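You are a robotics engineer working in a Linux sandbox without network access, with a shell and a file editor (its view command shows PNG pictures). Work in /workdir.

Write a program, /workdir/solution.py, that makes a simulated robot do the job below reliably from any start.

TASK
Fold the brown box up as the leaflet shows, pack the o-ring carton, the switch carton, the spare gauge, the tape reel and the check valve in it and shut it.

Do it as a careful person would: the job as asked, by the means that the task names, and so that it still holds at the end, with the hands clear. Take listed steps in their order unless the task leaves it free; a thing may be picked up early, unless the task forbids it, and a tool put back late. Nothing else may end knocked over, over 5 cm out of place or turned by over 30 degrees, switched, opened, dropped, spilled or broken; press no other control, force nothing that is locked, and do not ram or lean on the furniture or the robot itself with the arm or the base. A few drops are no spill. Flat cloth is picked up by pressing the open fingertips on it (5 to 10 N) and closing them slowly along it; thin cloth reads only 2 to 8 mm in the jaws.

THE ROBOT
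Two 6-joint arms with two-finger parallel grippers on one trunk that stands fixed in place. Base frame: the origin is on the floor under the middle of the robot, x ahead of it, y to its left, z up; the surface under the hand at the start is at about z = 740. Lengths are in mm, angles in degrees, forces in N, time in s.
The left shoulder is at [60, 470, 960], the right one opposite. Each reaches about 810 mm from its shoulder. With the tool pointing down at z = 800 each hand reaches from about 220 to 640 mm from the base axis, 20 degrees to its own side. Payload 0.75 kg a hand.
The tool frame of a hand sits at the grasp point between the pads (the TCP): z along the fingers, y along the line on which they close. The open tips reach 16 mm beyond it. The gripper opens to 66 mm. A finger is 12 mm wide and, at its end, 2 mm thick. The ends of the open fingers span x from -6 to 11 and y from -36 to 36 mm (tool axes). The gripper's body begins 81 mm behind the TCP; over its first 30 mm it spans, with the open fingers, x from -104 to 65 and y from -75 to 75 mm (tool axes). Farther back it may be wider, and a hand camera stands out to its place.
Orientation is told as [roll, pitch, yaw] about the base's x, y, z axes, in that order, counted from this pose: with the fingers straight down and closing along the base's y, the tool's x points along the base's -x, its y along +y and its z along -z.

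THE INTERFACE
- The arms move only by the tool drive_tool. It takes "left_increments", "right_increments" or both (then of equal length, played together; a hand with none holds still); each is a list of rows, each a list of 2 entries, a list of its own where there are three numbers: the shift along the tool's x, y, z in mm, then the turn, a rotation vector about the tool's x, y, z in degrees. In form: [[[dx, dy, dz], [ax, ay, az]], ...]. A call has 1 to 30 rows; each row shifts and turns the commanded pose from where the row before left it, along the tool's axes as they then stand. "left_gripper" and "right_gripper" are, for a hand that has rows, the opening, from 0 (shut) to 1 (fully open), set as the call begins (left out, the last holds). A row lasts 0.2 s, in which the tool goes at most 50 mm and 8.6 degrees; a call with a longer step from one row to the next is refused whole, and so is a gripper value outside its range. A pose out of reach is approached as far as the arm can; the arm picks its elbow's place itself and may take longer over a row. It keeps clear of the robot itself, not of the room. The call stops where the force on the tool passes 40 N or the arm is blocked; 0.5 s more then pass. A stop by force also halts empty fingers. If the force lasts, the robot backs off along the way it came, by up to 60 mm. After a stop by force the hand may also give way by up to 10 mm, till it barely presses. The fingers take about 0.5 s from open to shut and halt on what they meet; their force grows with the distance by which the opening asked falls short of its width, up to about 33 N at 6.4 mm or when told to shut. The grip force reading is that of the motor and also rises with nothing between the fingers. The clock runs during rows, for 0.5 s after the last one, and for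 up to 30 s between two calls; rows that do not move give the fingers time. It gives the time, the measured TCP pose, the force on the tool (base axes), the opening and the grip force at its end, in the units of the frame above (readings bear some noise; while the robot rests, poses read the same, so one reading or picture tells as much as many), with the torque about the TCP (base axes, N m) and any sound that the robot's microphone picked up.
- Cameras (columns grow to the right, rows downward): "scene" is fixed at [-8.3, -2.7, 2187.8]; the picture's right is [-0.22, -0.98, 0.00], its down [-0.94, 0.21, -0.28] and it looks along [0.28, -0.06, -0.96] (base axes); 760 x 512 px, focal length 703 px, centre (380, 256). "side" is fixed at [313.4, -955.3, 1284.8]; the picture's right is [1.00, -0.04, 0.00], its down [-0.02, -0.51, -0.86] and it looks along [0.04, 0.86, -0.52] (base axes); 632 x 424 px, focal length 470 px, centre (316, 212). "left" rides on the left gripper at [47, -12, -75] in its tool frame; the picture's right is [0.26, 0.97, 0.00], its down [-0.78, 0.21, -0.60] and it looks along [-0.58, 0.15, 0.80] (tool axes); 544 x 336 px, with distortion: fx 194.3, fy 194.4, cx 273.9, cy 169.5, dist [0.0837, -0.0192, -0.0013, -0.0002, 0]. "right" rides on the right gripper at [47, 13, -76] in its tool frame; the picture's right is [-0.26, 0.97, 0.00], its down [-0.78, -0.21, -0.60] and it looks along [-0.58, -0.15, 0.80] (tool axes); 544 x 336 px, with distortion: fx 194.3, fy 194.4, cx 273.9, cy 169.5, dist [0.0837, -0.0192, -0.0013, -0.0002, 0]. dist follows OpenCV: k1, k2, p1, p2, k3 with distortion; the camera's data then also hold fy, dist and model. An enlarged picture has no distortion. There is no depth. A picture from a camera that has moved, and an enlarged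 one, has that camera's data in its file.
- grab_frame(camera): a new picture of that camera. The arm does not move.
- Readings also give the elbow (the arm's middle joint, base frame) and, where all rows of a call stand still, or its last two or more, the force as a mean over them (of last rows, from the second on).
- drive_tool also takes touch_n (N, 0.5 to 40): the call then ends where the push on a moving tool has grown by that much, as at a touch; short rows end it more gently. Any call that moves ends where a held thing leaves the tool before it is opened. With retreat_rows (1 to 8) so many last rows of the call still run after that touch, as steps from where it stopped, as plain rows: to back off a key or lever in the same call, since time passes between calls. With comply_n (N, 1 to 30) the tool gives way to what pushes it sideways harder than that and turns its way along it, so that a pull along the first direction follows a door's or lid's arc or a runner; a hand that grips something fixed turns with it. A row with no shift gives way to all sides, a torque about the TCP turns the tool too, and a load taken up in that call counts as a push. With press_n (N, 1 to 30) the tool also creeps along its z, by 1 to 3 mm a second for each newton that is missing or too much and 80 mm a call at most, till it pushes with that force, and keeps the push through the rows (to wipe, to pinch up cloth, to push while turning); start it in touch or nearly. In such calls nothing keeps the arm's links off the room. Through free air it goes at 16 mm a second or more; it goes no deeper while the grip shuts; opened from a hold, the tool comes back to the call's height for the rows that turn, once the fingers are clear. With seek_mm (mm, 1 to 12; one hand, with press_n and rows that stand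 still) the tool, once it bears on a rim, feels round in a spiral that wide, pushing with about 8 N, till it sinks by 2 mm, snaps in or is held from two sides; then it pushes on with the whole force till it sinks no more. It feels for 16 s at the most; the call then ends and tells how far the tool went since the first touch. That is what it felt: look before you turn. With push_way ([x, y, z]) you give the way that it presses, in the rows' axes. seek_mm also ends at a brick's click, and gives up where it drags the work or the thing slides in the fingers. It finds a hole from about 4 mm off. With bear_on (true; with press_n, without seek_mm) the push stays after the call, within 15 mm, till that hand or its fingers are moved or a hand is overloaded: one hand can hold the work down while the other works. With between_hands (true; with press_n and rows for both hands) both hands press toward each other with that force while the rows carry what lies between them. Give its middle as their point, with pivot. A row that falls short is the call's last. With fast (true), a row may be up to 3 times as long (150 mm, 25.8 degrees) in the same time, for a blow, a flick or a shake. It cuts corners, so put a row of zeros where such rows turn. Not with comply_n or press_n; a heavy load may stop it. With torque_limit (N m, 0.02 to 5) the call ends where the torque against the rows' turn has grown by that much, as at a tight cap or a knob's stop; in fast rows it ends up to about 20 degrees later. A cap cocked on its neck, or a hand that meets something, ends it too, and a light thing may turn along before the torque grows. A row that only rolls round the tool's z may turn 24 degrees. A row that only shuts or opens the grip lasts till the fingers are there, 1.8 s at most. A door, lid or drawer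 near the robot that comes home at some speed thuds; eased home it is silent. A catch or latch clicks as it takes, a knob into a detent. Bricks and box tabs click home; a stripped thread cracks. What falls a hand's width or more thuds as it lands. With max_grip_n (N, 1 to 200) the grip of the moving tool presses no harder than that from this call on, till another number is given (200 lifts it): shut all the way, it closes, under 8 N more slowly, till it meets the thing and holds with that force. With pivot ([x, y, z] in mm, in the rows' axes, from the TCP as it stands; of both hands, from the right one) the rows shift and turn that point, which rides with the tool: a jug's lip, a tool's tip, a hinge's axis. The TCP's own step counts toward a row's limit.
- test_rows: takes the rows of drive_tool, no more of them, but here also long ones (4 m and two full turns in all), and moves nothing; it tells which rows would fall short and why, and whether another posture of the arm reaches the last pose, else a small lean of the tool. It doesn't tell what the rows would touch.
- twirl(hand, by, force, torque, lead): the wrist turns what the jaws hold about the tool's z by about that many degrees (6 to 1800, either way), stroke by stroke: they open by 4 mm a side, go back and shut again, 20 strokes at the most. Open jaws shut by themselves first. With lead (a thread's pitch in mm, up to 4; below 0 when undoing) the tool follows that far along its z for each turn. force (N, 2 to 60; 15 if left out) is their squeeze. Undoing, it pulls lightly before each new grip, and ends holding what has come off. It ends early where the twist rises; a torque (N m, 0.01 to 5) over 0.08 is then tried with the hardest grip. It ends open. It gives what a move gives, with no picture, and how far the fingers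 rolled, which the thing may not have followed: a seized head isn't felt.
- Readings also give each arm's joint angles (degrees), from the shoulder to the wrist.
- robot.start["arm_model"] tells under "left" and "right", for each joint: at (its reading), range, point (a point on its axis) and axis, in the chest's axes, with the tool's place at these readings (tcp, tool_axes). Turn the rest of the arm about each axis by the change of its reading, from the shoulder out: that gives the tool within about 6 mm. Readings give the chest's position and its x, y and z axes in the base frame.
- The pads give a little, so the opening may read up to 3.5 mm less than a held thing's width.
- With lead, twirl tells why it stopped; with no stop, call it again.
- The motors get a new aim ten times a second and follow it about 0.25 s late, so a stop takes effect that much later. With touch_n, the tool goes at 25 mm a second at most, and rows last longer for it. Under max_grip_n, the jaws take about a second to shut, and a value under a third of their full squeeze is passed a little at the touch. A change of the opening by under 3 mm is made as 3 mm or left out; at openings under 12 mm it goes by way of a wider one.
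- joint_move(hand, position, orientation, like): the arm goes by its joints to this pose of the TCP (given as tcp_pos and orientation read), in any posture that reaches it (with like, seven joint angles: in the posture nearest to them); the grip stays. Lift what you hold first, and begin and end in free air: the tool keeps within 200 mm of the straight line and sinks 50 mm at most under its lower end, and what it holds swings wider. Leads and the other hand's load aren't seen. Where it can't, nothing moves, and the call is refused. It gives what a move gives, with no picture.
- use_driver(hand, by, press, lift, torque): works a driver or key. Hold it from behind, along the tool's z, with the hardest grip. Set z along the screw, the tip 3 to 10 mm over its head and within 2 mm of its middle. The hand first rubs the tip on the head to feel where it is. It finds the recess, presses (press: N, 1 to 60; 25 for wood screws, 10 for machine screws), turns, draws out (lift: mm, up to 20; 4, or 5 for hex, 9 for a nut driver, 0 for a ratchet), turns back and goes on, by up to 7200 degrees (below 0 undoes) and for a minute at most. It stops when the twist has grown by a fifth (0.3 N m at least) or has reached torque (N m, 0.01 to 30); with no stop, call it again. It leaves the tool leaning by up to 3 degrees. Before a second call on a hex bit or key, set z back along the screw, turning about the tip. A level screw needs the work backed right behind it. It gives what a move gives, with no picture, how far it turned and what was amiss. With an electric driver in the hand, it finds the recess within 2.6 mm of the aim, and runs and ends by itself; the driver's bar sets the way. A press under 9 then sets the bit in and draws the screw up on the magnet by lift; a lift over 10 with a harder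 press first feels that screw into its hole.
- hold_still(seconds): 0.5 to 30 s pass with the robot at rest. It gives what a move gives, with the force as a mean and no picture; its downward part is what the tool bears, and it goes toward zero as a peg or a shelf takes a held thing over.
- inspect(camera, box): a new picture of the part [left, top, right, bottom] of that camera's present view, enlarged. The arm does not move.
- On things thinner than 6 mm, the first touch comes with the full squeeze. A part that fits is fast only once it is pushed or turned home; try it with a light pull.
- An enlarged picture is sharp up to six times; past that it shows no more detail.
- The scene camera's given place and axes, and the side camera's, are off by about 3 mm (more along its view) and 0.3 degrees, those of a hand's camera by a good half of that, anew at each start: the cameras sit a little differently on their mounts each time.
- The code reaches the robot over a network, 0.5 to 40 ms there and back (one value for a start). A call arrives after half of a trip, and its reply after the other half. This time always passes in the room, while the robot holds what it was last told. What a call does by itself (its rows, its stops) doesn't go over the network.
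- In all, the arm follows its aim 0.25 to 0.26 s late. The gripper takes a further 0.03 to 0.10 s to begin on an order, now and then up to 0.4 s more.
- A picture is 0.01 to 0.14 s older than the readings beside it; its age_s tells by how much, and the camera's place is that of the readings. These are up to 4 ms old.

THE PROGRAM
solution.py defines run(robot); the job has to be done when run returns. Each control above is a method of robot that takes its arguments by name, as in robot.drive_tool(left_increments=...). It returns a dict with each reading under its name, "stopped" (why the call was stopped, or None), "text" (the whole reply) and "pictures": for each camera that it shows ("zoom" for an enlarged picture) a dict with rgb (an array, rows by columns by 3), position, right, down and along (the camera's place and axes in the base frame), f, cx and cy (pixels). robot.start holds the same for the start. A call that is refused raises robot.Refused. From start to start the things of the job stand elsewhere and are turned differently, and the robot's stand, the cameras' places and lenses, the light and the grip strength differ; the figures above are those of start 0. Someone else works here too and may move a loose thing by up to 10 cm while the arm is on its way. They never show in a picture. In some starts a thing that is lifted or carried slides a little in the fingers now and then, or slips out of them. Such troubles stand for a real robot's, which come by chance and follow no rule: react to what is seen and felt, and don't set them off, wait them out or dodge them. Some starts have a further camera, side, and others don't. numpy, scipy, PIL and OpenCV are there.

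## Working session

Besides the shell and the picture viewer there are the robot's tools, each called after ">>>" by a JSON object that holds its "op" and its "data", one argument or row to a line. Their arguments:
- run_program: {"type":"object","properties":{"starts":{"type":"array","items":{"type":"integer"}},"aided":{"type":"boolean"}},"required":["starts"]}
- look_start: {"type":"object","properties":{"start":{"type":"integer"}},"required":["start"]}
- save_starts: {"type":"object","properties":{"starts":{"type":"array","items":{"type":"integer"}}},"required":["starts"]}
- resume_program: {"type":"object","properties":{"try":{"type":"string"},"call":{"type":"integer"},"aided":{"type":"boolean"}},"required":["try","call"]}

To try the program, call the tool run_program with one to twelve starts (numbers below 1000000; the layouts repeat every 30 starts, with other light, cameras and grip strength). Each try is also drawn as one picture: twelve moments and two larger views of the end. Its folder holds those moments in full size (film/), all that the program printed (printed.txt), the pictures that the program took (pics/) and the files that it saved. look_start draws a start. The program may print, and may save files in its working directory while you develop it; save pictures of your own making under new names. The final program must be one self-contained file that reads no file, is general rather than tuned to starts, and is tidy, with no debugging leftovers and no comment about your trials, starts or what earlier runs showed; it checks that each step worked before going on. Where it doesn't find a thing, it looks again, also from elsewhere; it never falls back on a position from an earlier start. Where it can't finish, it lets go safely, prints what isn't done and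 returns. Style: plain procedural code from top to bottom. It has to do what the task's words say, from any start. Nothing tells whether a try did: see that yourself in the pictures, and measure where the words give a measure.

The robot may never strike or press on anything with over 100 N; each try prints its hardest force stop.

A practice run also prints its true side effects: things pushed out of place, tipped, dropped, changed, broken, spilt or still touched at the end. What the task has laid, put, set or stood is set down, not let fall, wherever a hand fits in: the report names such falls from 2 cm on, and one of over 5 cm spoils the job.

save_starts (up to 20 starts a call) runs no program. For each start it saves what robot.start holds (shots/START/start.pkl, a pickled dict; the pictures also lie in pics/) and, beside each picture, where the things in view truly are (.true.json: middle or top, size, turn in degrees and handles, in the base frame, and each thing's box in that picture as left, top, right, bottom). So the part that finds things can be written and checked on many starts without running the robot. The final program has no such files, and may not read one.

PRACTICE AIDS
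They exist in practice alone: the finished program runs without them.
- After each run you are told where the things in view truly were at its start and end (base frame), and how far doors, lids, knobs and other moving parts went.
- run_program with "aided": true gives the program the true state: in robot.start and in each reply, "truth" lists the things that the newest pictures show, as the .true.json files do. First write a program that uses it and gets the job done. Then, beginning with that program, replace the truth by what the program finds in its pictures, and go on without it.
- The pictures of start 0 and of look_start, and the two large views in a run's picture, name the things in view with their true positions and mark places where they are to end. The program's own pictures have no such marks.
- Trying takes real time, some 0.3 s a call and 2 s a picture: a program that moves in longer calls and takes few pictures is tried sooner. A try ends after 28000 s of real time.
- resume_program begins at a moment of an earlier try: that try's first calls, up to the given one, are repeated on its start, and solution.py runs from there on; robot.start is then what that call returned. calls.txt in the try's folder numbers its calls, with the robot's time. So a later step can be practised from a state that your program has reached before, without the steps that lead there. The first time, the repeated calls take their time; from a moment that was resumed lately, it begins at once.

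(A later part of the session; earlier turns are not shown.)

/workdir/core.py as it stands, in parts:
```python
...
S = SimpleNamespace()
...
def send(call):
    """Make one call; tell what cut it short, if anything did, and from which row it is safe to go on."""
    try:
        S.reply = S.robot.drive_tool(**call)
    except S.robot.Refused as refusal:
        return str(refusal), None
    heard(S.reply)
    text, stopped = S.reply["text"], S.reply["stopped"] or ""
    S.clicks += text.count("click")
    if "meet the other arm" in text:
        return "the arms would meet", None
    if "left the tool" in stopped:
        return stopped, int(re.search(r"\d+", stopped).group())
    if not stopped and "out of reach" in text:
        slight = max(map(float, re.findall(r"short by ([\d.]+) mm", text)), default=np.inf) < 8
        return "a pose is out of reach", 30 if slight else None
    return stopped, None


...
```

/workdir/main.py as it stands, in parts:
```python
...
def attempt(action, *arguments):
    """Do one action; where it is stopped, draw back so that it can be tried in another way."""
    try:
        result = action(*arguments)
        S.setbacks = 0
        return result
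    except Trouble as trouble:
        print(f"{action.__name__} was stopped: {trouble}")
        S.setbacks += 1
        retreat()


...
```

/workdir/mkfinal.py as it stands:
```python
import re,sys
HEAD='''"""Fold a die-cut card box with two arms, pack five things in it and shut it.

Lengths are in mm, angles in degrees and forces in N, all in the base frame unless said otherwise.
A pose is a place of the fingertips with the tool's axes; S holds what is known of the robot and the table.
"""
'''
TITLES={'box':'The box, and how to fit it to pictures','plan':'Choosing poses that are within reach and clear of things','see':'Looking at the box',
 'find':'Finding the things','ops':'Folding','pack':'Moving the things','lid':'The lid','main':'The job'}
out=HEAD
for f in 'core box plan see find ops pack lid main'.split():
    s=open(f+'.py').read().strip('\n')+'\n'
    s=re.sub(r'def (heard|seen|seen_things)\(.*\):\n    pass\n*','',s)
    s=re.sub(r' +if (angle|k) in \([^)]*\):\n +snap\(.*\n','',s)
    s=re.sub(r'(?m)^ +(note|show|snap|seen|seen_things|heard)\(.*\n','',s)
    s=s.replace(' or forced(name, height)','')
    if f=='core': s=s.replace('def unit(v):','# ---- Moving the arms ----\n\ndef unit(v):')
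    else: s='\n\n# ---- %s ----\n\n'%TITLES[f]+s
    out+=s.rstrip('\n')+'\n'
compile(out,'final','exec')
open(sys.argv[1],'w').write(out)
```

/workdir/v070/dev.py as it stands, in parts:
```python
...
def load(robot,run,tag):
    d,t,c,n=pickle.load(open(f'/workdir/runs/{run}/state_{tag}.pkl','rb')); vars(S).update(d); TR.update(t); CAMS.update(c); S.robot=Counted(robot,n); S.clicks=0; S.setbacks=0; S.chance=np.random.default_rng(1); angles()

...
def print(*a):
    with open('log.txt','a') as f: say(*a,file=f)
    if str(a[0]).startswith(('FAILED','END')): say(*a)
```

```bash
cd /workdir; cat pack.py lid.py
```

```text
def grip_pose(name, place, floor, flip, tilt, side, twist, gap):
    """Fingers astride a thing, so far apart from it; leaning along it by tilt and across it by side."""
    _, width, height = THINGS[name][0]
    across = rot_z(np.radians(place[2] + twist + flip))[:, 1]
    R = turn(np.cross(across, UP), side) @ turn(across, tilt) @ frame(-UP, across)
    width = min(66, width + gap + (0 if name in ("tape reel", "spare gauge") else 0.4 * abs(twist)))
    low = 4 + abs(R[2]) @ [5.5, width / 2, 0]
    return np.array([*place[:2], TABLE + floor + height / 2]) + R[:, 2] * (height / 2 - low) / -R[2, 2], R, width


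def grips(name, exact):
    """Ways to grip a thing, each with how much it is disliked; exact ones tell how it lies in the fingers."""
    x, y, yaw = S.things[name]
    twists = {"tape reel": range(0, 180, 15), "spare gauge": (-30, -15, 0, 15, 30)}.get(name, (0,) if exact else (-25, 0, 25))
    price = {"tape reel": 0, "spare gauge": 1 / 60}.get(name, 1 / 18)
    return [((tilt / 35) ** 2 + (side / 9) ** 2 + (price * twist) ** 2, hand, flip, tilt, side, twist)
            for hand in HANDS if np.linalg.norm(SHOULDER[hand][:2] - (x, y)) < 760
            for flip in (0, 180) for tilt in (-40, -30, -20, -10, 0, 10, 20, 30, 40) for side in (-8, 0, 8) for twist in twists]


def plan_carry(name, targets, exact):
    """The best way to take a thing to one of some places (dislike, x, y, yaw): cost, hand, grip, place."""
    obstacles, start = [around(name), (card_points(S.box), 1, 8)], S.things[name]

    def taking(hand, *way):
        pose = grip_pose(name, start, floor, *way, 26)
        return [raised(pose, 70), raised(pose, 35), pose]
    floor, best = floor_at(start), (np.inf, None, None, None)
    for cost, (hand, flip, tilt, side, twist) in ranked(grips(name, exact), taking, obstacles, 4)[:12]:
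        def putting(hand, x, y, yaw):
            pose = grip_pose(name, (x, y, yaw - twist), 3, flip, tilt, 0, twist, 8)
            return [raised(pose, 70), raised(pose, 35), pose]
        more, (_, x, y, yaw) = ranked([(dislike, hand, *place) for dislike, *place in targets], putting, obstacles)[0]
        best = min(best, (cost + more, hand, (flip, tilt, side, twist), (x, y, yaw - twist)), key=lambda b: b[0])
    return best


def slide(name):
    """Slide a thing a little way under a fingertip, to where there is more room or less of a stretch."""
    top = np.array([*S.things[name][:2], TABLE + THINGS[name][0][2] + 4])
    ring = np.array([top + rot_z(angle) @ [80, 0, 0] for angle in np.radians(range(0, 360, 20))])
    way = unit([*free_places(name, footprint([S.box]), ring[:, :2])[0][1:3], top[2]] - top)

    def poses(hand, tilt, roll):
        return [(top + shift, outward(hand, top, 0, share * tilt, roll), 0)
                for shift, share in ((55 * UP, 1), (-4 * way, 1), (76 * way, 0.65))]
    options = [((tilt / 60) ** 2, hand, tilt, roll) for hand in HANDS for tilt in range(0, 52, 3) for roll in (0, 180)]
    cost, (hand, *stand) = ranked(options, poses, [around(name), (card_points(S.box), 1, 8)])[0]
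    note("slide", name, round(cost, 2), hand, stand, top, way)
    afford(cost)
    _, (p, R, _), (q, Q, _) = poses(hand, *stand)
    park([other(hand)])
    go({hand: (p + 15 * UP, R, 0)})
    settle(hand)
    move(hand, p, (p, R, -6 * UP), pace=4)
    snap("on", 150, hand, True)
    move(hand, (q, Q, 2 * way - 6 * UP), pace=6)
    snap("slid", 150, hand, True)
    let_go(hand)
    del S.things[name]


def carry(name, plan, height):
    """Take a thing up and set it down elsewhere; False if it could not be gripped where it lay, or got away."""
    width, floor = THINGS[name][0][1], floor_at(S.things[name])
    if plan[0] > 10 and not floor or forced(name, height):
        slide(name)
        return False
    afford(plan[0])
    _, hand, (flip, tilt, side, twist), target = plan
    note("carry", name, round(plan[0], 2), hand, plan[2], np.array(target))
    p, R, gap = grip_pose(name, S.things[name], floor, flip, tilt, side, twist, 26)
    park([other(hand)])
    go({hand: (p - 30 * R[:, 2] + 40 * UP, R, 66)})
    found = refine(hand_view(hand), name, (0, *S.things[name]), 25)
    shift, spin = np.subtract(found[1:3], S.things[name][:2]), (found[3] - S.things[name][2] + 90) % 180 - 90
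    note("  seen", round(found[0], 2), shift, spin)
    if found[0] < 0.6 or np.linalg.norm(shift) > 15 or abs(spin) > 20:
        del S.things[name]
        return False
    place = (*found[1:3], S.things.pop(name)[2] + spin)
    p, R, gap = grip_pose(name, place, floor, flip, tilt, side, twist, 26)
    move(hand, (p + 30 * UP, R), pace=12, grip=gap)
    settle(hand)
    move(hand, p, pace=6)
    settle(hand, 1.5, 1)
    move(hand, grip=0, wait=7, max_grip_n=16)
    show(hand, "gripped")

    def holding():
        return width - 6 < opening(hand) < gap - 3
    if holding():
        q, Q, _ = grip_pose(name, target, floor_at(target), flip, tilt, 0, twist, 0)
        move(hand, p + 10 * UP, p + height * UP, pace=10, wait=0)
        way = swing(hand, (q + height * UP, Q), 3)
        drive({hand: [(np.array([*point[:2], p[2] + height]), axes, push) for point, axes, push in way]}, wait=3)
        show(hand, "over")
    if not holding():
        move(hand, grip=gap, wait=3, max_grip_n=200)
        rise(hand)
        return False
    settle(hand)
    move(hand, q + 15 * UP, pace=10, wait=0)
    move(hand, q, (q, None, -2 * UP), pace=4)
    show(hand, "down")
    move(hand, (q, None, REST), grip=min(66, width + 8), wait=4)
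    move(hand, q + 25 * UP, pace=8, wait=0)
    rise(hand)
    S.things[name] = target
    return True


def footprint(boxes):
    """The faces of the hull round the blank as it lies in these ways."""
    corners = [np.array(PANELS[name][3]) @ R[:2, :2].T + t[:2] for box in boxes for name, (R, t) in placed(box).items()]
    return ConvexHull(np.vstack(corners)).equations


WAITING = np.mgrid[280:641:30, -580:581:20].reshape(2, -1).T.astype(float)


def free_places(name, zone, grid=WAITING):
    """Places where a thing can wait outside a zone, lying along the line to the nearer shoulder."""
    gaps = [np.linalg.norm(grid - place[:2], axis=1) for n, place in S.things.items() if n != name]
    apart = np.min(gaps + [np.full(len(grid), 200.0)], 0)
    margins, places = np.column_stack([(grid @ zone[:, :2].T + zone[:, 2]).max(1), apart, inland(*grid.T)]), []
    for (x, y), (clear, apart, edge) in zip(grid, margins):
        away = [x, y] - SHOULDER[HANDS[int(y < 0)]][:2]
        dislike = (shortfall(clear, 70, 110) + shortfall(apart, 75, 110) + shortfall(edge, 35, 70)
                   + ((np.linalg.norm(away) - 400) / 200) ** 2 + np.hypot(*np.subtract((x, y), S.things[name][:2])) / 500)
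        places += [(dislike, x, y, np.degrees(np.arctan2(away[1], away[0])) + flip) for flip in (0, 180)]
    return sorted(places)[:12]


def box_places(name):
    """Places in the box for a thing, in the row that is nearer to the hand on its side."""
    group, across = ROWS[name]
    length = 56 if name == "spare gauge" else THINGS[name][0][0]
    rows = (73 - length / 2, length / 2 - 62)
    row = rows[int((group == "left") != (np.cos(np.radians(S.box["yaw"])) > 0))]
    others, places = around(name)[0], []
    for x, y, flip in [(x, y, flip) for y in rows for x in across + np.arange(-96, 97, 6) for flip in (1, -1)]:
        place = (*box_point(x, y - 7 * flip * (name == "spare gauge"))[:2], S.box["yaw"] + 90 * flip)
        if abs(x) + THINGS[name][0][1] / 2 < 76:
            gap = cKDTree(others).query(body(name, *place))[0].min()
            places.append((abs(x - across) / 12 + 3 * (y != row) + shortfall(gap, 4, 9), *place))
    return sorted(places)[:8]


ROWS = {"tape reel": ("left", -36), "o-ring carton": ("left", 38), "spare gauge": ("right", -46),
        "switch carton": ("right", 6), "check valve": ("right", 52)}


# How the lid comes over: the angles of the back wall and of the lid's crease, and how far from that it is pushed.
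SWING = np.array([(0, 0, 125), (42, 24, 120), (70, 29, 100), (90, 38, 62), (90, 58, 62), (90, 80, 62), (90, 92, 62)], float)
# The angles at which the two can come to rest: sprung back from somewhere on that way, or held by the flap.
RESTS = [(0, 0), (10, 0), (20, 5), (32, 10), (44, 15), (47, 28), (50, 42), (51, 54), (86, 78), (88, 86), (90, 93)]


def swing_at(k):
    """A row of the lid's way from where it rests; with its crease bent already, it is pushed close to that."""
    back, lid, way = S.box["back"], min(S.box["lid"], 56), SWING.copy()
    way[0, :2] = min(back, 20), min(lid, 10)
    if lid > 35:
        way[:4] = (back - 15, lid, 25), (back, lid, 25), (90, lid, 25), (90, lid, 62)
    return [np.interp(k, range(len(way)), column) for column in way.T]


def lid_state(k, flap=None):
    back, lid, _ = swing_at(k)
    return {**S.box, "back": back, "lid": lid, "flap": S.box["flap"] if flap is None else flap}


def front_hand():
    return HANDS[int(np.cos(np.radians(S.box["yaw"])) > 0)]


def clash(poses, boxes, skip):
    """How near a hand comes to the card, other than the panels it is to touch, as both move."""
    names = [name for name in PANELS if name not in skip]
    return shortfall(min(room(pose, card_points(box, names)) for pose, box in zip(poses, boxes)), 0, 10)


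def poke_pose(name, box, spot, way, veer, tilt, roll):
    """Shut fingertips on a spot of a panel's outer face, leaning toward the box's back (1) or front (-1)."""
    R, t = placed(box)[name]
    axes = lean(S.box["yaw"] + 90 * way + veer, tilt, roll)
    tip = R @ [*spot, -1.5] + t + axes @ (np.tanh(4 * R[:, 2] @ axes) * [-5.5, -2, 0])
    while name == "lid" and room((tip, axes, 0), np.linspace((-30, 302.5, 0), (30, 302.5, 0), 13) @ R.T + t) < 1:
        tip -= R[:, 2]
    return tip + max(0.0, TABLE + 18 - tip[2]) * UP, axes, 0


def rim_pose(*way):
    p, R, _ = poke_pose("rim", S.box, (0, -144), 1, *way)
    return p + box_point(0, 7) - box_point(0, 0, 2), R, 0


def watch_pose(*way):
    p, R, _ = rim_pose(*way)
    return p - 70 * R[:, 2], R, 66


def push_pose(k, veer, tilt, roll):
    return poke_pose("lid", lid_state(k), (0, 139.6 + swing_at(k)[2]), -1, veer, tilt - np.interp(k, (4, 6), (0, 10)), roll)


def tuck_pose(k, flap, *way):
    return poke_pose("flap", lid_state(k, flap), (0, 302.5 + np.interp(k, (4.73, 5), (33, 16))), 1, *way)


def plan_lid():
    """How one hand holds the rim and tucks the flap in, and how the other pushes the lid over."""
    pushes, tucks = (0, 1, 2, 3, 4, 6), ((4, None), (4, 126), (5, 108))

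    def push_poses(hand, *way):
        return [push_pose(k, *way) for k in pushes]

    def tuck_poses(hand, *way):
        return [tuck_pose(*state, *way) for state in tucks] + [rim_pose(*way), watch_pose(*way)]
    leans = [(veer, tilt, roll) for veer in (-30, -15, 0, 15, 30) for tilt in (50, 57) for roll in (0, 180)]
    push = ranked([((way[0] / 40) ** 2 + clash(push_poses(0, *way), map(lid_state, pushes), ["lid", "flap"]), other(front_hand()), *way)
                   for way in leans], push_poses, [around()])[0]
    tuck = ranked([((way[0] / 30) ** 2 + clash(tuck_poses(0, *way), [lid_state(*state) for state in tucks], ["flap", *family("front")]), front_hand(), *way)
                   for way in leans], tuck_poses, [around()])[0]
    return push[0] + tuck[0], push[1], tuck[1]


def flap_pose(shift, slant, lag, flip, k):
    """Fingers astride the flap as the lid is lifted; they lag behind its turn by so many degrees."""
    R, t = placed(lid_state(k, S.box["flap"] - lag * k))["flap"]
    return R @ [shift, 329, 0] + t, frame(turn(R[:, 2], slant) @ -R[:, 1], flip * R[:, 2]), 10


def lift_lid():
    """Take the lid by its flap and lift it, so that it stays off the table."""
    def poses(hand, *way):
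        p, R, _ = flap_pose(*way, 0)
        return [(p - 40 * R[:, 2], R, 34)] + [flap_pose(*way, k) for k in (0, 0.5, 1)]
    options = [((slant / 40) ** 2 + (shift / 50) ** 2 + (lag / 25) ** 2, other(front_hand()), shift, slant, lag, flip)
               for shift in (-30, 0, 30) for slant in (-30, -15, 0, 15, 30) for lag in (0, 7, 14, 21, 28) for flip in (1, -1)]
    cost, (hand, *way) = ranked(options, poses, [around()])[0]
    note("lift", round(cost, 2), hand, way)
    afford(cost)
    go({hand: poses(hand, *way)[0]})
    look_close(hand)
    move(hand, flap_pose(*way, 0)[:2], pace=8)
    move(hand, grip=0, wait=7, max_grip_n=10)
    snap("grip", 250, hand)
    if not 0.9 < opening(hand) < 6:
        raise Trouble("the flap is not between the fingers")
    move(hand, *[flap_pose(*way, k)[:2] for k in np.linspace(0, 1, 20)], pace=10)
    snap("up", 250, hand)
    move(hand, *[flap_pose(*way, k)[:2] for k in np.linspace(1, 0.4, 10)], pace=10)
    move(hand, grip=30, wait=3)
    p, R, _ = S.arm[hand].goal
    move(hand, p - 50 * R[:, 2], pace=12, wait=0)
    S.box.update(back=10.0, lid=0.0, flap=S.box["flap"] - 6)


def shut_lid():
    """With the box held by its rim, push the lid over; then guide its flap in behind the front wall and press it shut."""
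    cost, (back, *push_way), (front, *tuck_way) = plan_lid()
    note("lid", round(cost, 2), push_way, tuck_way)
    afford(cost)
    rear = unit(box_point(0, 1) - box_point(0, 0))

    def push(k, force, tucking=0.0):
        inward = placed(lid_state(k))["lid"][0][:, 2]
        return *push_pose(k, *push_way)[:2], (force + 1.4 * tucking) * inward - 0.3 * tucking * rear

    def tuck(k, flap, gap=0.0):
        (p, R, _), inward = tuck_pose(k, flap, *tuck_way), placed(lid_state(k, flap))["flap"][0][:, 2]
        return p - gap * inward, R, 2.9 * max(0.0, flap - rest) / (126 - rest) * inward
    p, R, _ = rim_pose(*tuck_way)
    go({front: (p - 40 * R[:, 2], R, 0)})
    look_close(front)
    p = rim_pose(*tuck_way)[0]
    move(front, p + 14 * UP, pace=10)
    settle(front)
    move(front, p, (p, R, -12 * UP), pace=4)
    snap("rim", 150, front)
    if S.box["back"] + S.box["lid"] < 20:
        lift_lid()
    rest = S.box["flap"]
    p, R, _ = push(0, 0)
    p -= min(8.0, p[2] - TABLE - 18) * UP
    go({back: (p + 90 * rear + 90 * UP, R, 0)})
    move(back, p + 90 * rear, p, pace=10)
    snap("under", 250, back)
    for k in (1, 2, 3, 4):
        move(back, *[push(j, min(1.6, 0.5 * j)) for j in np.linspace(k - 1, k, 10)], pace=7)
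        snap("push", 220, back)
    move(back, push(4.25, 1.6), push(4, 1), pace=4)
    p = S.arm[front].goal[0]
    move(front, (p, None, REST), p + 9 * UP, p + 12 * UP - 45 * rear, tuck(4, rest, 12)[0] - 25 * rear, tuck(4, rest, 12), pace=8)
    settle(front)
    snap("near", 150, front)
    shares = np.linspace(0, 1, 14)
    drive({front: route(front, [tuck(4, rest + share * (126 - rest)) for share in shares], 4),
           back: route(back, [push(4, 1, share) for share in shares])})
    snap("tucked", 150, front)
    show(back)
    steps = np.linspace(4, 5, 16)
    drive({front: route(front, [tuck(k, np.interp(k, (4, 4.73, 5), (126, 125, 108))) for k in steps], 8),
           back: route(back, [push(k, 1, np.interp(k, (4.73, 5), (1, 0.5))) for k in steps], 8)})
    snap("in", 150, front)
    p, R, _ = S.arm[front].goal
    move(front, (p - 50 * R[:, 2], R, REST), pace=8, wait=0)
    snap("left", 150, back)
    S.box["flap"] = 25.0
    move(back, *[push(k, 3) for k in np.linspace(5, 6, 8)], push(6, 11), pace=4)
    snap("pressed", 150, back)
    let_go(back)
    snap("end", 150, back)


def press_lid():
    """Press down a lid that stands ajar with its flap inside."""
    cost, (hand, *way), _ = plan_lid()
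    afford(cost)
    go({hand: raised(push_pose(4.8, *way), 30)})
    move(hand, *[(*push_pose(k, *way)[:2], -force * UP) for k, force in ((4.8, 0), (5, 3), (6, 3), (6, 14))], pace=4)
    let_go(hand)


def look_at_lid():
    """See from the front and from above where the box lies and how its lid stands."""
    park()
    above = scene_view(box_point(0, 60, 50), 290)
    hand, *way = plan_lid()[2]
    go({hand: watch_pose(*way)})
    views = [hand_view(hand), above]
    park()
    fit_lid(views)


def hidden(view):
    """Whether a view from above shows only card where the things lie in the front of the box."""
    points = np.array([box_point(x, y, 40) for x in range(-70, 71, 2) for y in range(-60, 1, 2)])
    pixels = project(view.picture, view.camera, points)[None].astype(np.float32)
    share = (cv2.remap(view.brown, pixels, None, cv2.INTER_NEAREST) > 0).mean()
    note("   hidden %.2f" % share)
    return share > 0.8


def fit_lid(views):
    """Set the box's place and the angles of its back wall and lid to those whose outline fits these views best."""
    def score(box):
        return sum(outlined(view, placed(box)) for view in views) + 0.3 * (box["back"] + box["lid"])
    brown, light = views[0].brown, views[0].picture["rgb"][..., 1]
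    brown[(brown == 0) & (light > 1.3 * np.median(light[brown >= brown.max()]))] = -1
    rest, rests = S.box["flap"], RESTS
    for slides, sidesteps in ((range(-24, 25, 4), range(-15, 16, 3)), (range(-6, 7, 2), range(-3, 4))):
        folds = [{"back": back, "lid": lid, "flap": 85 if lid > 60 else rest} for back, lid in rests]
        S.box = max(({**S.box, **fold, **dict(zip("xy", box_point(0, y)))} for y in slides for fold in folds), key=score)
        S.box = max(({**S.box, **dict(zip("xy", box_point(x, 0))), "yaw": S.box["yaw"] + spin} for x in sidesteps for spin in range(-4, 5, 2)), key=score)
        rests = RESTS[-3:] if hidden(views[1]) else RESTS[:-3]
    fold = {"back": S.box["back"], "lid": S.box["lid"], "flap": rest}
    fit_box(views, {"x": 3, "y": 3, "yaw": 2, "back": 4, "lid": 4, "flap": 15}, (6, 4, 3))
    S.box.update(fold)
```

```bash
cd /workdir; python3 - <<'E'
import pickle
d=pickle.load(open('runs/070_start49/state_s3.pkl','rb'))[0]
print(d['reply']['text'][-900:])
def sub(f,a,b):
    s=open(f).read(); assert s.count(a)==1,(f,a,s.count(a)); open(f,'w').write(s.replace(a,b))
sub('core.py','"meet the other arm" in text','"meet the other arm; short by" in text')
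sub('main.py','''    try:
        result = action(*arguments)
''','''    print(f"{S.reply['time_s']:.0f} s:", action.__name__, *[name for name in arguments if isinstance(name, str)])
    try:
        result = action(*arguments)
''')
E
python3 mkfinal.py final.py; awk 'length>125{print FILENAME":"FNR": "length}' final.py | wc -l; sed -n '/^def hand_camera\|^def note_mounts/,/^# ---- Choosing/p' final.py
```

```text
time_s: 1319.8
left_tcp_pos: [330.5, 554.3, 1036.0]
left_orientation: [-0.8, -5.7, -9.9]
left_contact_force: [0.3, 0.4, -0.8]
left_moment: [0.02, -0.01, 0.02]
left_gripper_width: 0.0
left_grasp_force: 23.4
left_joint angles: [-19.8, -17.1, 0.0, 112.7, 3.5, 79.8, -30.3]
left_elbow: [31.2, 458.8, 1264.1]
right_tcp_pos: [325.5, -565.1, 1034.8]
right_orientation: [-1.3, -2.6, 8.8]
right_contact_force: [-0.3, 0.8, -1.1]
right_moment: [0.03, -0.04, 0.02]
right_gripper_width: 0.0
right_grasp_force: 24.8
right_joint angles: [-19.8, -16.2, 0.0, 112.0, 0.1, 81.3, -28.7]
right_elbow: [34.9, -461.0, 1265.0]
chest position: [0.1, -0.1, 960.0]
chest axes: [[1.0, 0.0, 0.0], [0.0, 1.0, 0.0], [0.0, 0.0, 1.0]]
stops so far: 1, the hardest at 40 N
29
def note_mounts(start):
    """Each hand camera's pose in its tool's axes."""
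    S.mount, S.slip = {}, {hand: np.zeros(3) for hand in HANDS}
    for hand in HANDS:
        (p, R), (axes, eye) = forward(hand, read_joints(hand))[:2], camera_of(start["pictures"][hand])
        S.mount[hand] = (R.T @ axes, R.T @ (eye - p))


def hand_view(hand):
    """A view from a hand's camera, with the joint angles at which it was taken."""
    reply = S.robot.grab_frame(camera=hand)
    picture = reply["pictures"][hand]
    axes, eye = camera_of(picture)
    R = Rotation.from_matrix(axes @ S.mount[hand][0].T).as_matrix()
    p = eye - R @ S.mount[hand][1]
    q = inverse(hand, p, R)[0]
    hulls = hand_hulls(*true_pose(hand, q), opening(hand))[:2] + arm_hulls(other(hand))
    view = view_of(picture, hand_camera(hand, q + S.offset[hand]), hulls)
    view.hand, view.q = hand, q
    return view


def hand_camera(hand, q):
    p, R = forward(hand, q)[:2]
    return R @ S.mount[hand][0], p + R @ (S.mount[hand][1] + S.slip[hand])


def scene_view(centre=None, half=0.0):
    """A view from the overhead camera: all of it, or enlarged about a place."""
    if centre is None:
        reply = S.robot.grab_frame(camera="scene")
        S.scene = picture = reply["pictures"]["scene"]
    else:
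        corners = project(S.scene, shifted(camera_of(S.scene), S.scene_error),
                          centre + half * np.array([[1, 0, 0], [0, 1, 0], [-1, 0, 0], [0, -1, 0]]))
        middle, radius = corners.mean(0), np.linalg.norm(corners - corners.mean(0), axis=1).max()
        limit = np.array(S.scene["rgb"].shape[1::-1])
        box = np.concatenate([np.clip(middle - radius, 0, limit - 20), np.clip(middle + radius, 20, limit)])
        reply = S.robot.inspect(camera="scene", box=box.astype(int).tolist())
        picture = reply["pictures"]["zoom"]
    view = view_of(picture, shifted(camera_of(picture), S.scene_error), arm_hulls("left") + arm_hulls("right"))
    view.hand = None
    return view


def search_box(view):
    """Find the box, folded as it is known to be, anywhere on the table."""
    score, xs, ys = from_above(view, view.brown, TABLE, 4.0)
    score, best = np.pad(score, 100), (-np.inf,)
    for yaw in range(0, 360, 3):
        shape = np.zeros((201, 201), np.uint8)
        for name, (R, t) in placed({**S.box, "x": 0, "y": 0, "yaw": yaw}).items():
            corners = np.array(PANELS[name][3]) @ R[:2, :2].T + t[:2]
            cv2.fillConvexPoly(shape, np.round(corners[:, ::-1] / 4 + 100).astype(np.int32), 1)
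        pattern = 2.0 * shape - cv2.dilate(shape, np.ones((9, 9)))
        _, value, _, (column, row) = cv2.minMaxLoc(cv2.matchTemplate(score, pattern.astype(np.float32), cv2.TM_CCORR))
        best = max(best, (value / abs(pattern).sum(), xs[row], ys[column], yaw))
    S.box.update(x=best[1], y=best[2], yaw=best[3])
    return best[0] > 0.5


def correct(hand, change):
    """Take a hand's joints to be off by so much more."""
    arm = S.arm[hand]
    loaded = inverse(hand, *arm.goal[:2])[0] + change
    S.offset[hand] = S.offset[hand] + change
    arm.goal = (*forward(hand, loaded)[:2], arm.goal[2])


def fit_box(views, spreads, reaches):
    """Fit the named measures of the box to views, and with them the joints of the hands that took them."""
    names, before = list(spreads), dict(S.box)

    def model(numbers):
        box = {**before, **{name: before[name] + change for name, change in zip(names, numbers)}}
        return box, [hand_camera(view.hand, view.q + S.offset[view.hand] + slack) if view.hand else shifted(view.camera, slack)
                     for view, slack in zip(views, numbers[len(names):].reshape(-1, 6))]
    slack = [[0.15, 0.3, 0.3, 0.6, 0.6, 0.6] if view.hand else [0.01, 0.01, 0.01, 0.2, 0.2, 0.2] for view in views]
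    numbers, doubt, agree = fit(views, model, [*spreads.values(), *np.ravel(slack)], reaches)
    S.box = model(numbers)[0]
    for view, slack in zip(views, numbers[len(names):].reshape(-1, 6)):
        if view.hand:
            correct(view.hand, slack)
    return agree


def covered(view, poses):
    """The pixels of a view that the box's outline covers: 1 for each that is brown, -1 for bare table."""
    shape = np.zeros(view.brown.shape, np.uint8)
    for name, (R, t) in poses.items():
        corners = np.array(PANELS[name][3], float) @ R[:, :2].T + t
        if ((corners - view.camera[1]) @ view.camera[0][:, 2]).min() > 15:
            cv2.fillConvexPoly(shape, np.round(project(view.picture, view.camera, corners) * 8).astype(np.int32), 1, shift=3)
    return view.brown[shape > 0]


def outlined(view, poses):
    """How much more card than table the box's outline covers, in squares of 4 mm."""
    pixel = np.linalg.norm(view.camera[1] - box_point(0, 0)) / view.picture["f"]
    return covered(view, poses).sum() * pixel**2 / 16


def in_place(view):
    """Whether a view shows card, not bare table, where the box should be."""
    inside = covered(view, placed(S.box))
    return (inside < 0).sum() < 0.12 * len(inside)


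def flutes(view, poses, name):
    """How many mm of a panel's outer edge show the corrugation's light and dark pattern where they should."""
    if name[:-1] not in FLUTED:
        return 0.0
    (x, y0, y1), (R, t) = FLUTED[name[:-1]], poses[name]
    grid = np.stack(np.meshgrid(x if name[-1] == "+" else -x, np.arange(y0, y1, 0.5), (-0.8, 0, 0.8)), -1)[:, 0]
    pixels = project(view.picture, view.camera, grid.reshape(-1, 3) @ R.T + t).reshape(-1, 3, 2).astype(np.float32)
    shade = np.log(cv2.remap(view.picture["rgb"][..., 0], pixels, None, cv2.INTER_LINEAR, borderMode=cv2.BORDER_REPLICATE) + 10.0)
    ripple = np.median(abs(shade - cv2.blur(shade, (1, 15))), 0).mean()
    return (y1 - y0) * max(0.0, ripple - 0.03) / 0.1


FLUTED = {"side": (154.4, -80, 80), "front ear": (152.6, -122, -88), "back ear": (152.6, 88, 122), "wing": (141.5, 198, 276)}


def scan(views, name, low, high):
    """Set a fold to the angle at which its outline, edges and corrugation fit best."""
    def score(view, poses):
        edges = sum(len(found[1]) for found in find_edges(view, view.camera, poses, 2, family(name)))
        return edges + outlined(view, poses) + 3 * flutes(view, poses, name)
    angles = np.arange(low, high + 1, 2.0)
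    scores = [sum(score(view, placed({**S.box, name: angle})) for view in views) - 0.1 * abs(angle - S.box[name]) for angle in angles]
    S.box[name] = angles[np.argmax(np.convolve(np.pad(scores, 1, "edge"), [1, 2, 1], "valid"))]


def overhead(names, least):
    """An enlarged view from above of these panels."""
    poses = placed(S.box)
    points = np.vstack([GRIDS[name] @ poses[name][0].T + poses[name][1] for name in names])
    middle = (points.min(0) + points.max(0)) / 2
    return scene_view(middle, max(least, np.linalg.norm(points - middle, axis=1).max() + 10))


def locate():
    """Fit the box's place to a view from above: how well it fits, the box and the view."""
    view = overhead(PANELS, 200)
    agree = fit_box([view], {"x": 10, "y": 10, "yaw": 4}, (24, 16, 10, 6, 3))
    cover = covered(view, placed(S.box)).mean()
    return cover + min(sum(agree.values()), 150) / 500, dict(S.box), view


def look_over(*changed):
    """With the hands out of the way, see from above where the box lies and how these folds stand."""
    park()
    best = locate()
    if best[0] < 1.1:
        search_box(scene_view())
        best = max(best, locate(), key=lambda found: found[0])
    quality, S.box, view = best
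    if quality < 0.6:
        raise Trouble("the box is not to be seen")
    if changed:
        views = [view, overhead(changed, 150)]
        for name in changed:
            scan(views, name, -70 if "ear" in name else 0.01, 126 if "ear" in name else 100)
        fit_box(views, {"x": 2, "y": 2, "yaw": 1, **dict.fromkeys(changed, 0.5)}, (4, 3, 2))


def look_close(hand, low=None):
    """Bring a hand and the box to agree, by the hand's own camera; a panel that lies low may be off."""
    view, folds = hand_view(hand), {name: S.box[name] for name in list(PANELS)[1:]}
    if not in_place(view):
        raise Trouble("the box is not where it was seen")
    spreads = {name: 8 if name == low else 1 for name, angle in folds.items() if angle or name == low}
    fit_box([view], {"x": 1.5, "y": 1.5, "yaw": 0.4, **spreads}, (10, 6, 4, 3))
    S.box.update(folds)


def finger_slip(hand, views):
    """How far a hand's camera sits off its stated place, from the outline of the open fingertips."""
    points, along = [], []
    for s in (1, -1):
        corners = np.array([(10.1, s * 45.2, -22), (6.5, s * 33, 0), (-4, s * 33, 0), (-11.8, s * 35.1, -22)])
        for a, b in zip(corners, corners[1:]):
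            points += list(np.linspace(a, b, 12)[2:-2])
            along += [s * unit(a - b)] * 8
    points, picture, (axes, eye) = np.array(points), views[0].picture, S.mount[hand]
    bright = np.max([view.picture["rgb"].max(2) for view in views], 0).astype(np.float32)
    dark = np.clip(1.25 - 1.5 * bright / np.median(bright[:100]), 0, 1)
    slip = np.zeros(3)
    for reach in (14, 8, 4, 3):
        pixels, normal = normals(picture, (axes, eye + slip), points, np.array(along))
        pixels, good = edge_near(dark, pixels, normal, reach)
        slip = least_squares(lambda d: np.r_[((project(picture, (axes, eye + d), points) - pixels) * normal).sum(1)[good], d / 8],
                             slip, loss="soft_l1", f_scale=0.5).x
    return slip


def park(hands=HANDS):
    """Take hands up and out to their own sides."""
    poses = {hand: (np.array([330.0, -SENSE[hand] * 560, 1020.0]), lean(SENSE[hand] * 10, 5)) for hand in hands}
    away = [hand for hand in hands if np.linalg.norm(S.arm[hand].goal[0] - poses[hand][0]) > 40]
    for hand in away:
        rise(hand)
    if away:
        drive({hand: swing(hand, poses[hand]) for hand in away})
    for hand in away:
        take_over(hand)


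def rise(hand, height=830.0):
    p = S.arm[hand].goal[0]
    if p[2] < height - 1:
        move(hand, (p, None, np.zeros(3)), p + (height - p[2]) * UP, wait=0)


def calibrate():
    """Find the blank, and learn from it how far the joints and cameras are off."""
    S.scene_error, S.box = np.zeros(6), flat_box(0, 0, 0)
    park()
    if not any(search_box(scene_view()) for _ in range(3)):
        raise Trouble("the blank is not to be seen")
    fit_box([scene_view()], {"x": 10, "y": 10, "yaw": 4}, (10, 6, 3, 2))
    overhead, views = scene_view(box_point(0, 70), 330), []
    for hand in HANDS:
        s = -SENSE[hand]
        for x, y, z, facing, azimuth, tilt in ((330, 280, 880, -50, 0, 0), (480, 210, 850, -115, -45, 15), (440, 60, 860, -90, -10, 25),
                                               (310, 70, 850, -15, -90, 20), (330, 150, 890, -45, 135, 15), (380, 200, 830, -75, -100, 25)):
            R = lean(s * azimuth, tilt, s * (azimuth - facing))
            drive({hand: swing(hand, (np.array([x, s * y + 0.5 * S.box["y"], z]), R))}, {hand: 66}, wait=4)
            views.append(hand_view(hand))
        S.slip[hand] = finger_slip(hand, views[-6:])
        park([hand])

    def model(numbers):
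        offset = dict(zip(HANDS, (numbers[3:9], numbers[9:15])))
        box = flat_box(*(numbers[:3] + [S.box[name] for name in POSE]))
        return box, [hand_camera(view.hand, view.q + offset[view.hand]) for view in views]
    numbers, _, agree = fit(views, model, [8, 8, 0.6] + [1, 1.5, 1.5, 3, 3, 3] * 2, (36, 30, 22, 14, 8, 5, 3, 3))
    S.box = model(numbers)[0]
    if sum(agree.values()) < 600:
        raise Trouble("the hand cameras do not show the blank")
    correct("left", numbers[3:9])
    correct("right", numbers[9:15])
    S.scene_error = fit([overhead], lambda numbers: (S.box, [shifted(overhead.camera, numbers)]),
                        [0.3, 0.3, 0.3, 3, 3, 6], (30, 20, 10, 5, 3))[0]
    survey(scene_view())


# ---- Finding the things ----

# Each thing: length, width and height, and how it looks from above (colour, then a rectangle or a disc).
CLOTH, CARD, WHITE, PRINT = (74, 100, 98), (85, 70, 38), (195, 198, 163), (142, 146, 115)
THINGS = {
    "tape reel": ((52, 52, 17), [((46, 81, 124), 0, 0, 26), (WHITE, 0, 0, 19), ((45, 50, 37), 0, 0, 6.5)]),
    "o-ring carton": ((60, 40, 20), [((140, 45, 29), -30, -20, 30, 20), (WHITE, -27, 1, 27, 17),
                                     (PRINT, -24, 5, 24, 13), ((167, 110, 85), -22, -12, 22, -5)]),
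    "spare gauge": ((42, 42, 22), [((130, 115, 50), 18, -5, 35, 5), ((35, 40, 32), 0, 0, 21), ((182, 187, 158), 0, 0, 19)]),
    "switch carton": ((65, 30, 20), [((37, 110, 45), -32.5, -15, 32.5, 15), (WHITE, -29.5, 0, 29.5, 12.5),
                                     (PRINT, -26, 3, 26, 9), ((103, 148, 92), -9, -9, 9, -4)]),
    "check valve": ((68, 24, 20), [((50, 80, 105), -34, -7, 34, 7), ((112, 122, 94), -31, -7.5, 31, 7.5),
                                   ((127, 136, 104), -20, -12, 20, 12), (WHITE, -15, -7, 15, 7), (PRINT, -13, -3, 13, 3)]),
}


def hues(rgb):
    """Lightness and two colour differences, on which the light's strength and cast are only offsets."""
    red, green, blue = cv2.split(np.log(rgb.astype(np.float32) + 20))
    return cv2.merge([0.3 * (red + green + blue), 1.5 * (red - green), 0.75 * (red + green) - 1.5 * blue])


def is_cloth(rgb):
    red, green, blue = cv2.split(rgb.astype(np.float32))
    return (blue > 1.12 * red) & (green > 1.1 * red) & (blue > 0.8 * green) & (blue < 1.25 * green) & (blue > 35)


def from_above(view, image, z, step, middle=(500, 0), half=(400, 700)):
    """An image of a view laid out on a level plane; also the x and y of its rows and columns."""
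    xs, ys = (np.arange(m - h, m + h, step) for m, h in zip(middle, half))
    grid = np.stack([*np.meshgrid(xs, ys, indexing="ij"), np.full((len(xs), len(ys)), z)], -1)
    pixels = project(view.picture, view.camera, grid.reshape(-1, 3)).reshape(len(xs), len(ys), 2)
    return cv2.remap(image, pixels.astype(np.float32), None, cv2.INTER_LINEAR), xs, ys


def outside(shape, points):
    """How far points lie outside a rectangle or a disc."""
    if len(shape) == 3:
        return np.linalg.norm(points - shape[:2], axis=-1) - shape[2]
    return np.maximum(shape[:2] - points, points - shape[2:]).max(-1)
< truncated lines 309-1103 >
... in pushes]

    def tuck_poses(hand, *way):
        return [tuck_pose(*state, *way) for state in tucks] + [rim_pose(*way), watch_pose(*way)]
    leans = [(veer, tilt, roll) for veer in (-30, -15, 0, 15, 30) for tilt in (50, 57) for roll in (0, 180)]
    push = ranked([((way[0] / 40) ** 2 + clash(push_poses(0, *way), map(lid_state, pushes), ["lid", "flap"]), other(front_hand()), *way)
                   for way in leans], push_poses, [around()])[0]
    tuck = ranked([((way[0] / 30) ** 2 + clash(tuck_poses(0, *way), [lid_state(*state) for state in tucks], ["flap", *family("front")]), front_hand(), *way)
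                   for way in leans], tuck_poses, [around()])[0]
    return push[0] + tuck[0], push[1], tuck[1]


def flap_pose(shift, slant, lag, flip, k):
    """Fingers astride the flap as the lid is lifted; they lag behind its turn by so many degrees."""
    R, t = placed(lid_state(k, S.box["flap"] - lag * k))["flap"]
    return R @ [shift, 329, 0] + t, frame(turn(R[:, 2], slant) @ -R[:, 1], flip * R[:, 2]), 10


def lift_lid():
    """Take the lid by its flap and lift it, so that it stays off the table."""
    def poses(hand, *way):
        p, R, _ = flap_pose(*way, 0)
        return [(p - 40 * R[:, 2], R, 34)] + [flap_pose(*way, k) for k in (0, 0.5, 1)]
    options = [((slant / 40) ** 2 + (shift / 50) ** 2 + (lag / 25) ** 2, other(front_hand()), shift, slant, lag, flip)
               for shift in (-30, 0, 30) for slant in (-30, -15, 0, 15, 30) for lag in (0, 7, 14, 21, 28) for flip in (1, -1)]
    cost, (hand, *way) = ranked(options, poses, [around()])[0]
    afford(cost)
    go({hand: poses(hand, *way)[0]})
    look_close(hand)
    move(hand, flap_pose(*way, 0)[:2], pace=8)
    move(hand, grip=0, wait=7, max_grip_n=10)
    if not 0.9 < opening(hand) < 6:
        raise Trouble("the flap is not between the fingers")
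    move(hand, *[flap_pose(*way, k)[:2] for k in np.linspace(0, 1, 20)], pace=10)
    move(hand, *[flap_pose(*way, k)[:2] for k in np.linspace(1, 0.4, 10)], pace=10)
    move(hand, grip=30, wait=3)
    p, R, _ = S.arm[hand].goal
    move(hand, p - 50 * R[:, 2], pace=12, wait=0)
    S.box.update(back=10.0, lid=0.0, flap=S.box["flap"] - 6)


def shut_lid():
    """With the box held by its rim, push the lid over; then guide its flap in behind the front wall and press it shut."""
    cost, (back, *push_way), (front, *tuck_way) = plan_lid()
    afford(cost)
    rear = unit(box_point(0, 1) - box_point(0, 0))

    def push(k, force, tucking=0.0):
        inward = placed(lid_state(k))["lid"][0][:, 2]
        return *push_pose(k, *push_way)[:2], (force + 1.4 * tucking) * inward - 0.3 * tucking * rear

    def tuck(k, flap, gap=0.0):
        (p, R, _), inward = tuck_pose(k, flap, *tuck_way), placed(lid_state(k, flap))["flap"][0][:, 2]
        return p - gap * inward, R, 2.9 * max(0.0, flap - rest) / (126 - rest) * inward
    p, R, _ = rim_pose(*tuck_way)
    go({front: (p - 40 * R[:, 2], R, 0)})
    look_close(front)
    p = rim_pose(*tuck_way)[0]
    move(front, p + 14 * UP, pace=10)
    settle(front)
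    move(front, p, (p, R, -12 * UP), pace=4)
    if S.box["back"] + S.box["lid"] < 20:
        lift_lid()
    rest = S.box["flap"]
    p, R, _ = push(0, 0)
    p -= min(8.0, p[2] - TABLE - 18) * UP
    go({back: (p + 90 * rear + 90 * UP, R, 0)})
    move(back, p + 90 * rear, p, pace=10)
    for k in (1, 2, 3, 4):
        move(back, *[push(j, min(1.6, 0.5 * j)) for j in np.linspace(k - 1, k, 10)], pace=7)
    move(back, push(4.25, 1.6), push(4, 1), pace=4)
    p = S.arm[front].goal[0]
    move(front, (p, None, REST), p + 9 * UP, p + 12 * UP - 45 * rear, tuck(4, rest, 12)[0] - 25 * rear, tuck(4, rest, 12), pace=8)
    settle(front)
    shares = np.linspace(0, 1, 14)
    drive({front: route(front, [tuck(4, rest + share * (126 - rest)) for share in shares], 4),
           back: route(back, [push(4, 1, share) for share in shares])})
    steps = np.linspace(4, 5, 16)
    drive({front: route(front, [tuck(k, np.interp(k, (4, 4.73, 5), (126, 125, 108))) for k in steps], 8),
           back: route(back, [push(k, 1, np.interp(k, (4.73, 5), (1, 0.5))) for k in steps], 8)})
    p, R, _ = S.arm[front].goal
    move(front, (p - 50 * R[:, 2], R, REST), pace=8, wait=0)
    S.box["flap"] = 25.0
    move(back, *[push(k, 3) for k in np.linspace(5, 6, 8)], push(6, 11), pace=4)
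    let_go(back)


def press_lid():
    """Press down a lid that stands ajar with its flap inside."""
    cost, (hand, *way), _ = plan_lid()
    afford(cost)
    go({hand: raised(push_pose(4.8, *way), 30)})
    move(hand, *[(*push_pose(k, *way)[:2], -force * UP) for k, force in ((4.8, 0), (5, 3), (6, 3), (6, 14))], pace=4)
    let_go(hand)


def look_at_lid():
    """See from the front and from above where the box lies and how its lid stands."""
    park()
    above = scene_view(box_point(0, 60, 50), 290)
    hand, *way = plan_lid()[2]
    go({hand: watch_pose(*way)})
    views = [hand_view(hand), above]
    park()
    fit_lid(views)


def hidden(view):
    """Whether a view from above shows only card where the things lie in the front of the box."""
    points = np.array([box_point(x, y, 40) for x in range(-70, 71, 2) for y in range(-60, 1, 2)])
    pixels = project(view.picture, view.camera, points)[None].astype(np.float32)
    share = (cv2.remap(view.brown, pixels, None, cv2.INTER_NEAREST) > 0).mean()
    return share > 0.8


def fit_lid(views):
    """Set the box's place and the angles of its back wall and lid to those whose outline fits these views best."""
    def score(box):
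        return sum(outlined(view, placed(box)) for view in views) + 0.3 * (box["back"] + box["lid"])
    brown, light = views[0].brown, views[0].picture["rgb"][..., 1]
    brown[(brown == 0) & (light > 1.3 * np.median(light[brown >= brown.max()]))] = -1
    rest, rests = S.box["flap"], RESTS
    for slides, sidesteps in ((range(-24, 25, 4), range(-15, 16, 3)), (range(-6, 7, 2), range(-3, 4))):
        folds = [{"back": back, "lid": lid, "flap": 85 if lid > 60 else rest} for back, lid in rests]
        S.box = max(({**S.box, **fold, **dict(zip("xy", box_point(0, y)))} for y in slides for fold in folds), key=score)
        S.box = max(({**S.box, **dict(zip("xy", box_point(x, 0))), "yaw": S.box["yaw"] + spin} for x in sidesteps for spin in range(-4, 5, 2)), key=score)
        rests = RESTS[-3:] if hidden(views[1]) else RESTS[:-3]
    fold = {"back": S.box["back"], "lid": S.box["lid"], "flap": rest}
    fit_box(views, {"x": 3, "y": 3, "yaw": 2, "back": 4, "lid": 4, "flap": 15}, (6, 4, 3))
    S.box.update(fold)


# ---- The job ----

def facing():
    """1 where the lid lies to the robot's right, -1 where it lies to its left."""
    return -np.sign(np.cos(np.radians(S.box["yaw"])))


def pair(name):
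    """The far and the near one of two like panels."""
    return (name + "-", name + "+")[::int(facing())]


def station(name=None):
    """Where the box is best worked on: in the middle, or off to one side for its long creases."""
    x, y = max(372, S.table.front + 76), 10
    if name and "ear" in name and name == pair(name[:-1])[1]:
        x = max(x, 408)
    if name and name[:-1] in ("side", "wing"):
        x, y = 405, 110
        if name == pair(name[:-1])[1] and not started(name):
            x, y = max(408, S.table.front + 125 + WIDTH[name]), 90
    return x, y * facing(), 90 + 90 * facing()


def work_zone():
    """The part of the table that the box is going to cover."""
    names = [None, *pair("side"), *pair("wing")]
    return footprint([S.box] + [{**S.box, **dict(zip(POSE, station(name)))} for name in names])


def clear_table():
    """Put aside the things that lie where the box is to be worked on."""
    for _ in range(12):
        find_things()
        zone = work_zone()
        close = [name for name, place in S.things.items() if (zone[:, :2] @ place[:2] + zone[:, 2]).max() < 62]
        if not close:
            return
        plans = {name: plan_carry(name, free_places(name, zone), False) for name in close}
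        name = min(close, key=lambda name: plans[name][0])
        attempt(carry, name, plans[name], 40)
    raise Trouble("things lie in the way")


def bring(goal, plan):
    """Drag the box to the best place near a station, unless the next step's plan is as good where it lies."""
    def cost(x, y, yaw):
        lying, S.box = S.box, {**S.box, "x": x, "y": y, "yaw": yaw}
        zone = footprint([S.box])
        total = plan()[0] + shortfall((S.leaflet[:, :2] @ zone[:, :2].T + zone[:, 2]).max(1).min(), 5, 20)
        S.box = lying
        return total
    for tries in range(4):
        pose = np.array([S.box[name] for name in POSE])
        here = cost(*pose) + S.setbacks // 2 if (abs(wrap(pose - goal)) < (45, 50, 7 + tries)).all() else np.inf
        if here < 2:
            return
        there, shift = min((cost(goal[0] + shift, *goal[1:]) + abs(shift) / 30, shift) for shift in (-12, 0, 15, 30))
        if here < there + 1 + tries:
            return
        clear_table()
        attempt(drag, goal[0] + shift, *goal[1:])
        look_over()


def retreat():
    """Let go of whatever is held, and draw both hands off the work."""
    low = [hand for hand in sorted(HANDS, key=opening, reverse=True) if S.arm[hand].goal[0][2] < 900]
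    for hand in low * 3:
        if hand not in low:
            continue
        p, R, _ = S.arm[hand].goal
        try:
            wider = min(66, opening(hand) + 16) if opening(hand) > 1 else 0
            move(hand, (p, R, REST), grip=wider, wait=4, max_grip_n=200)
            move(hand, p - 25 * R[:, 2], p - 25 * R[:, 2] + 50 * UP, pace=10)
            low.remove(hand)
        except Trouble as trouble:
            print("While drawing back:", trouble)


def attempt(action, *arguments):
    """Do one action; where it is stopped, draw back so that it can be tried in another way."""
    print(f"{S.reply['time_s']:.0f} s:", action.__name__, *[name for name in arguments if isinstance(name, str)])
    try:
        result = action(*arguments)
        S.setbacks = 0
        return result
    except Trouble as trouble:
        print(f"{action.__name__} was stopped: {trouble}")
        S.setbacks += 1
        retreat()


def start_panel(name):
    """Pinch a panel till it stands off the table."""
    for _ in range(14):
        if started(name):
            return
        bring(station(name), lambda: plan_pinch(name))
        attempt(pinch, name)
        look_over()
    raise Trouble(f"the {name} panel does not come off the table")


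def raise_panel(name, far, least):
    """Bend a panel so far, again and again, till it rests at the least angle that will do."""
    for tries in range(7):
        if S.box[name] >= least - tries:
            return
        start_panel(name)
        bring(station(name), lambda: plan_bend(name, {name: far}))
        attempt(bend, name, {name: min(170, far + 4 * tries)})
        look_over(*family(name))
        if S.box[name] < 35:
            S.box.update(dict.fromkeys(family(name), 0.0))
    raise Trouble(f"the {name} panel does not stay up")


def turn_ear(name):
    """Turn an ear in till it rests square."""
    for _ in range(7):
        if S.box[name] >= 86:
            return
        if S.box[name] < 55:
            bring(station(name), lambda: plan_ear(name, 150))
            attempt(fold_ear, name, 150)
        else:
            bring(station(name), lambda: plan_squeeze(name))
            attempt(squeeze_ear, name)
        look_over(PANELS[name][0], name)
    raise Trouble(f"the {name} does not stay in")


def raise_sides():
    clear_table()
    far, near = pair("side")
    start_panel(near)
    for name in (far, near):
        raise_panel(name, 166, 84)


def turn_ears():
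    for names in zip(pair("front ear"), pair("back ear")):
        for name in names:
            turn_ear(name)


def lock_front():
    """Roll the front wall over the ears till its tabs are heard to go home."""
    S.clicks = 0
    for _ in range(6):
        start_panel("inner")
        bring(station(), plan_roll)
        attempt(roll_front)
        S.box.update(front=90.0, rim=90.0, inner=90.0)
        look_over("front")
        if S.clicks >= 2 and S.box["front"] > 80:
            S.box["front"] = 90.0
            return
        S.box.update(dict.fromkeys(family("front"), 0.0) if S.box["front"] < 25 else {"rim": 54.0, "inner": 60.0})
    raise Trouble("the tabs of the front wall are not home")


def raise_lid_edges():
    far, near = pair("wing")
    start_panel(near)
    for name, reach, least in ((far, 170, 87), (near, 170, 87), ("flap", 130, 60)):
        raise_panel(name, reach, least)


def packed(name):
    """Whether a thing was last seen inside the box's walls."""
    if name not in S.things:
        return False
    local = (body(name, *S.things[name]) - box_point(0, 0)) @ rot_z(np.radians(S.box["yaw"]))
    return abs(local[:, 0]).max() < 94 and -73 < local[:, 1].min() and local[:, 1].max() < 86


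def pack():
    """Put the things in the box one by one, till all are seen to lie in it."""
    bring(station(), plan_lid)
    laid = set()
    for _ in range(18):
        find_things()
        loose = [name for name in THINGS if name not in laid or not packed(name)]
        if not loose:
            return
        for name in [name for name in loose if name in S.things][:1]:
            plan = plan_carry(name, box_places(name), True)
            if plan[0] > 5 and packed(name):
                laid.add(name)
                continue
            if plan[0] > 5:
                plan = min(plan, plan_carry(name, free_places(name, work_zone()), False), key=lambda plan: plan[0])
            laid = laid | {name} if attempt(carry, name, plan, 72) else laid - {name}
        look_over()
    raise Trouble("not in the box: " + ", ".join(name for name in THINGS if not packed(name)))


def shut():
    """Bring the lid over till it is seen to stay shut."""
    S.things = {}
    for _ in range(3):
        attempt(press_lid if S.box["lid"] > 60 else shut_lid)
        attempt(look_at_lid)
        if S.box["back"] + S.box["lid"] > 170:
            return
    raise Trouble("the lid does not stay shut")


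STEPS = [("finding the blank", calibrate), ("raising the sides", raise_sides), ("turning the ears in", turn_ears),
         ("locking the front wall", lock_front), ("creasing the lid's wings and flap", raise_lid_edges),
         ("packing", pack), ("shutting the lid", shut)]


def manage(what, step):
    """Do a step of the job, and tell whether it worked."""
    try:
        step()
        return True
    except Exception as trouble:
        print(f"Trouble while {what}: {trouble}")
        retreat()
        return False


def run(robot):
    begin(robot)
    todo = list(STEPS)
    while todo and any(manage(*todo[0]) for _ in range(2)):
        todo.pop(0)
    manage("taking the hands away", park)
    print("Not done: " + ", ".join(what for what, _ in todo) if todo else "The box is folded, packed and shut.")
```

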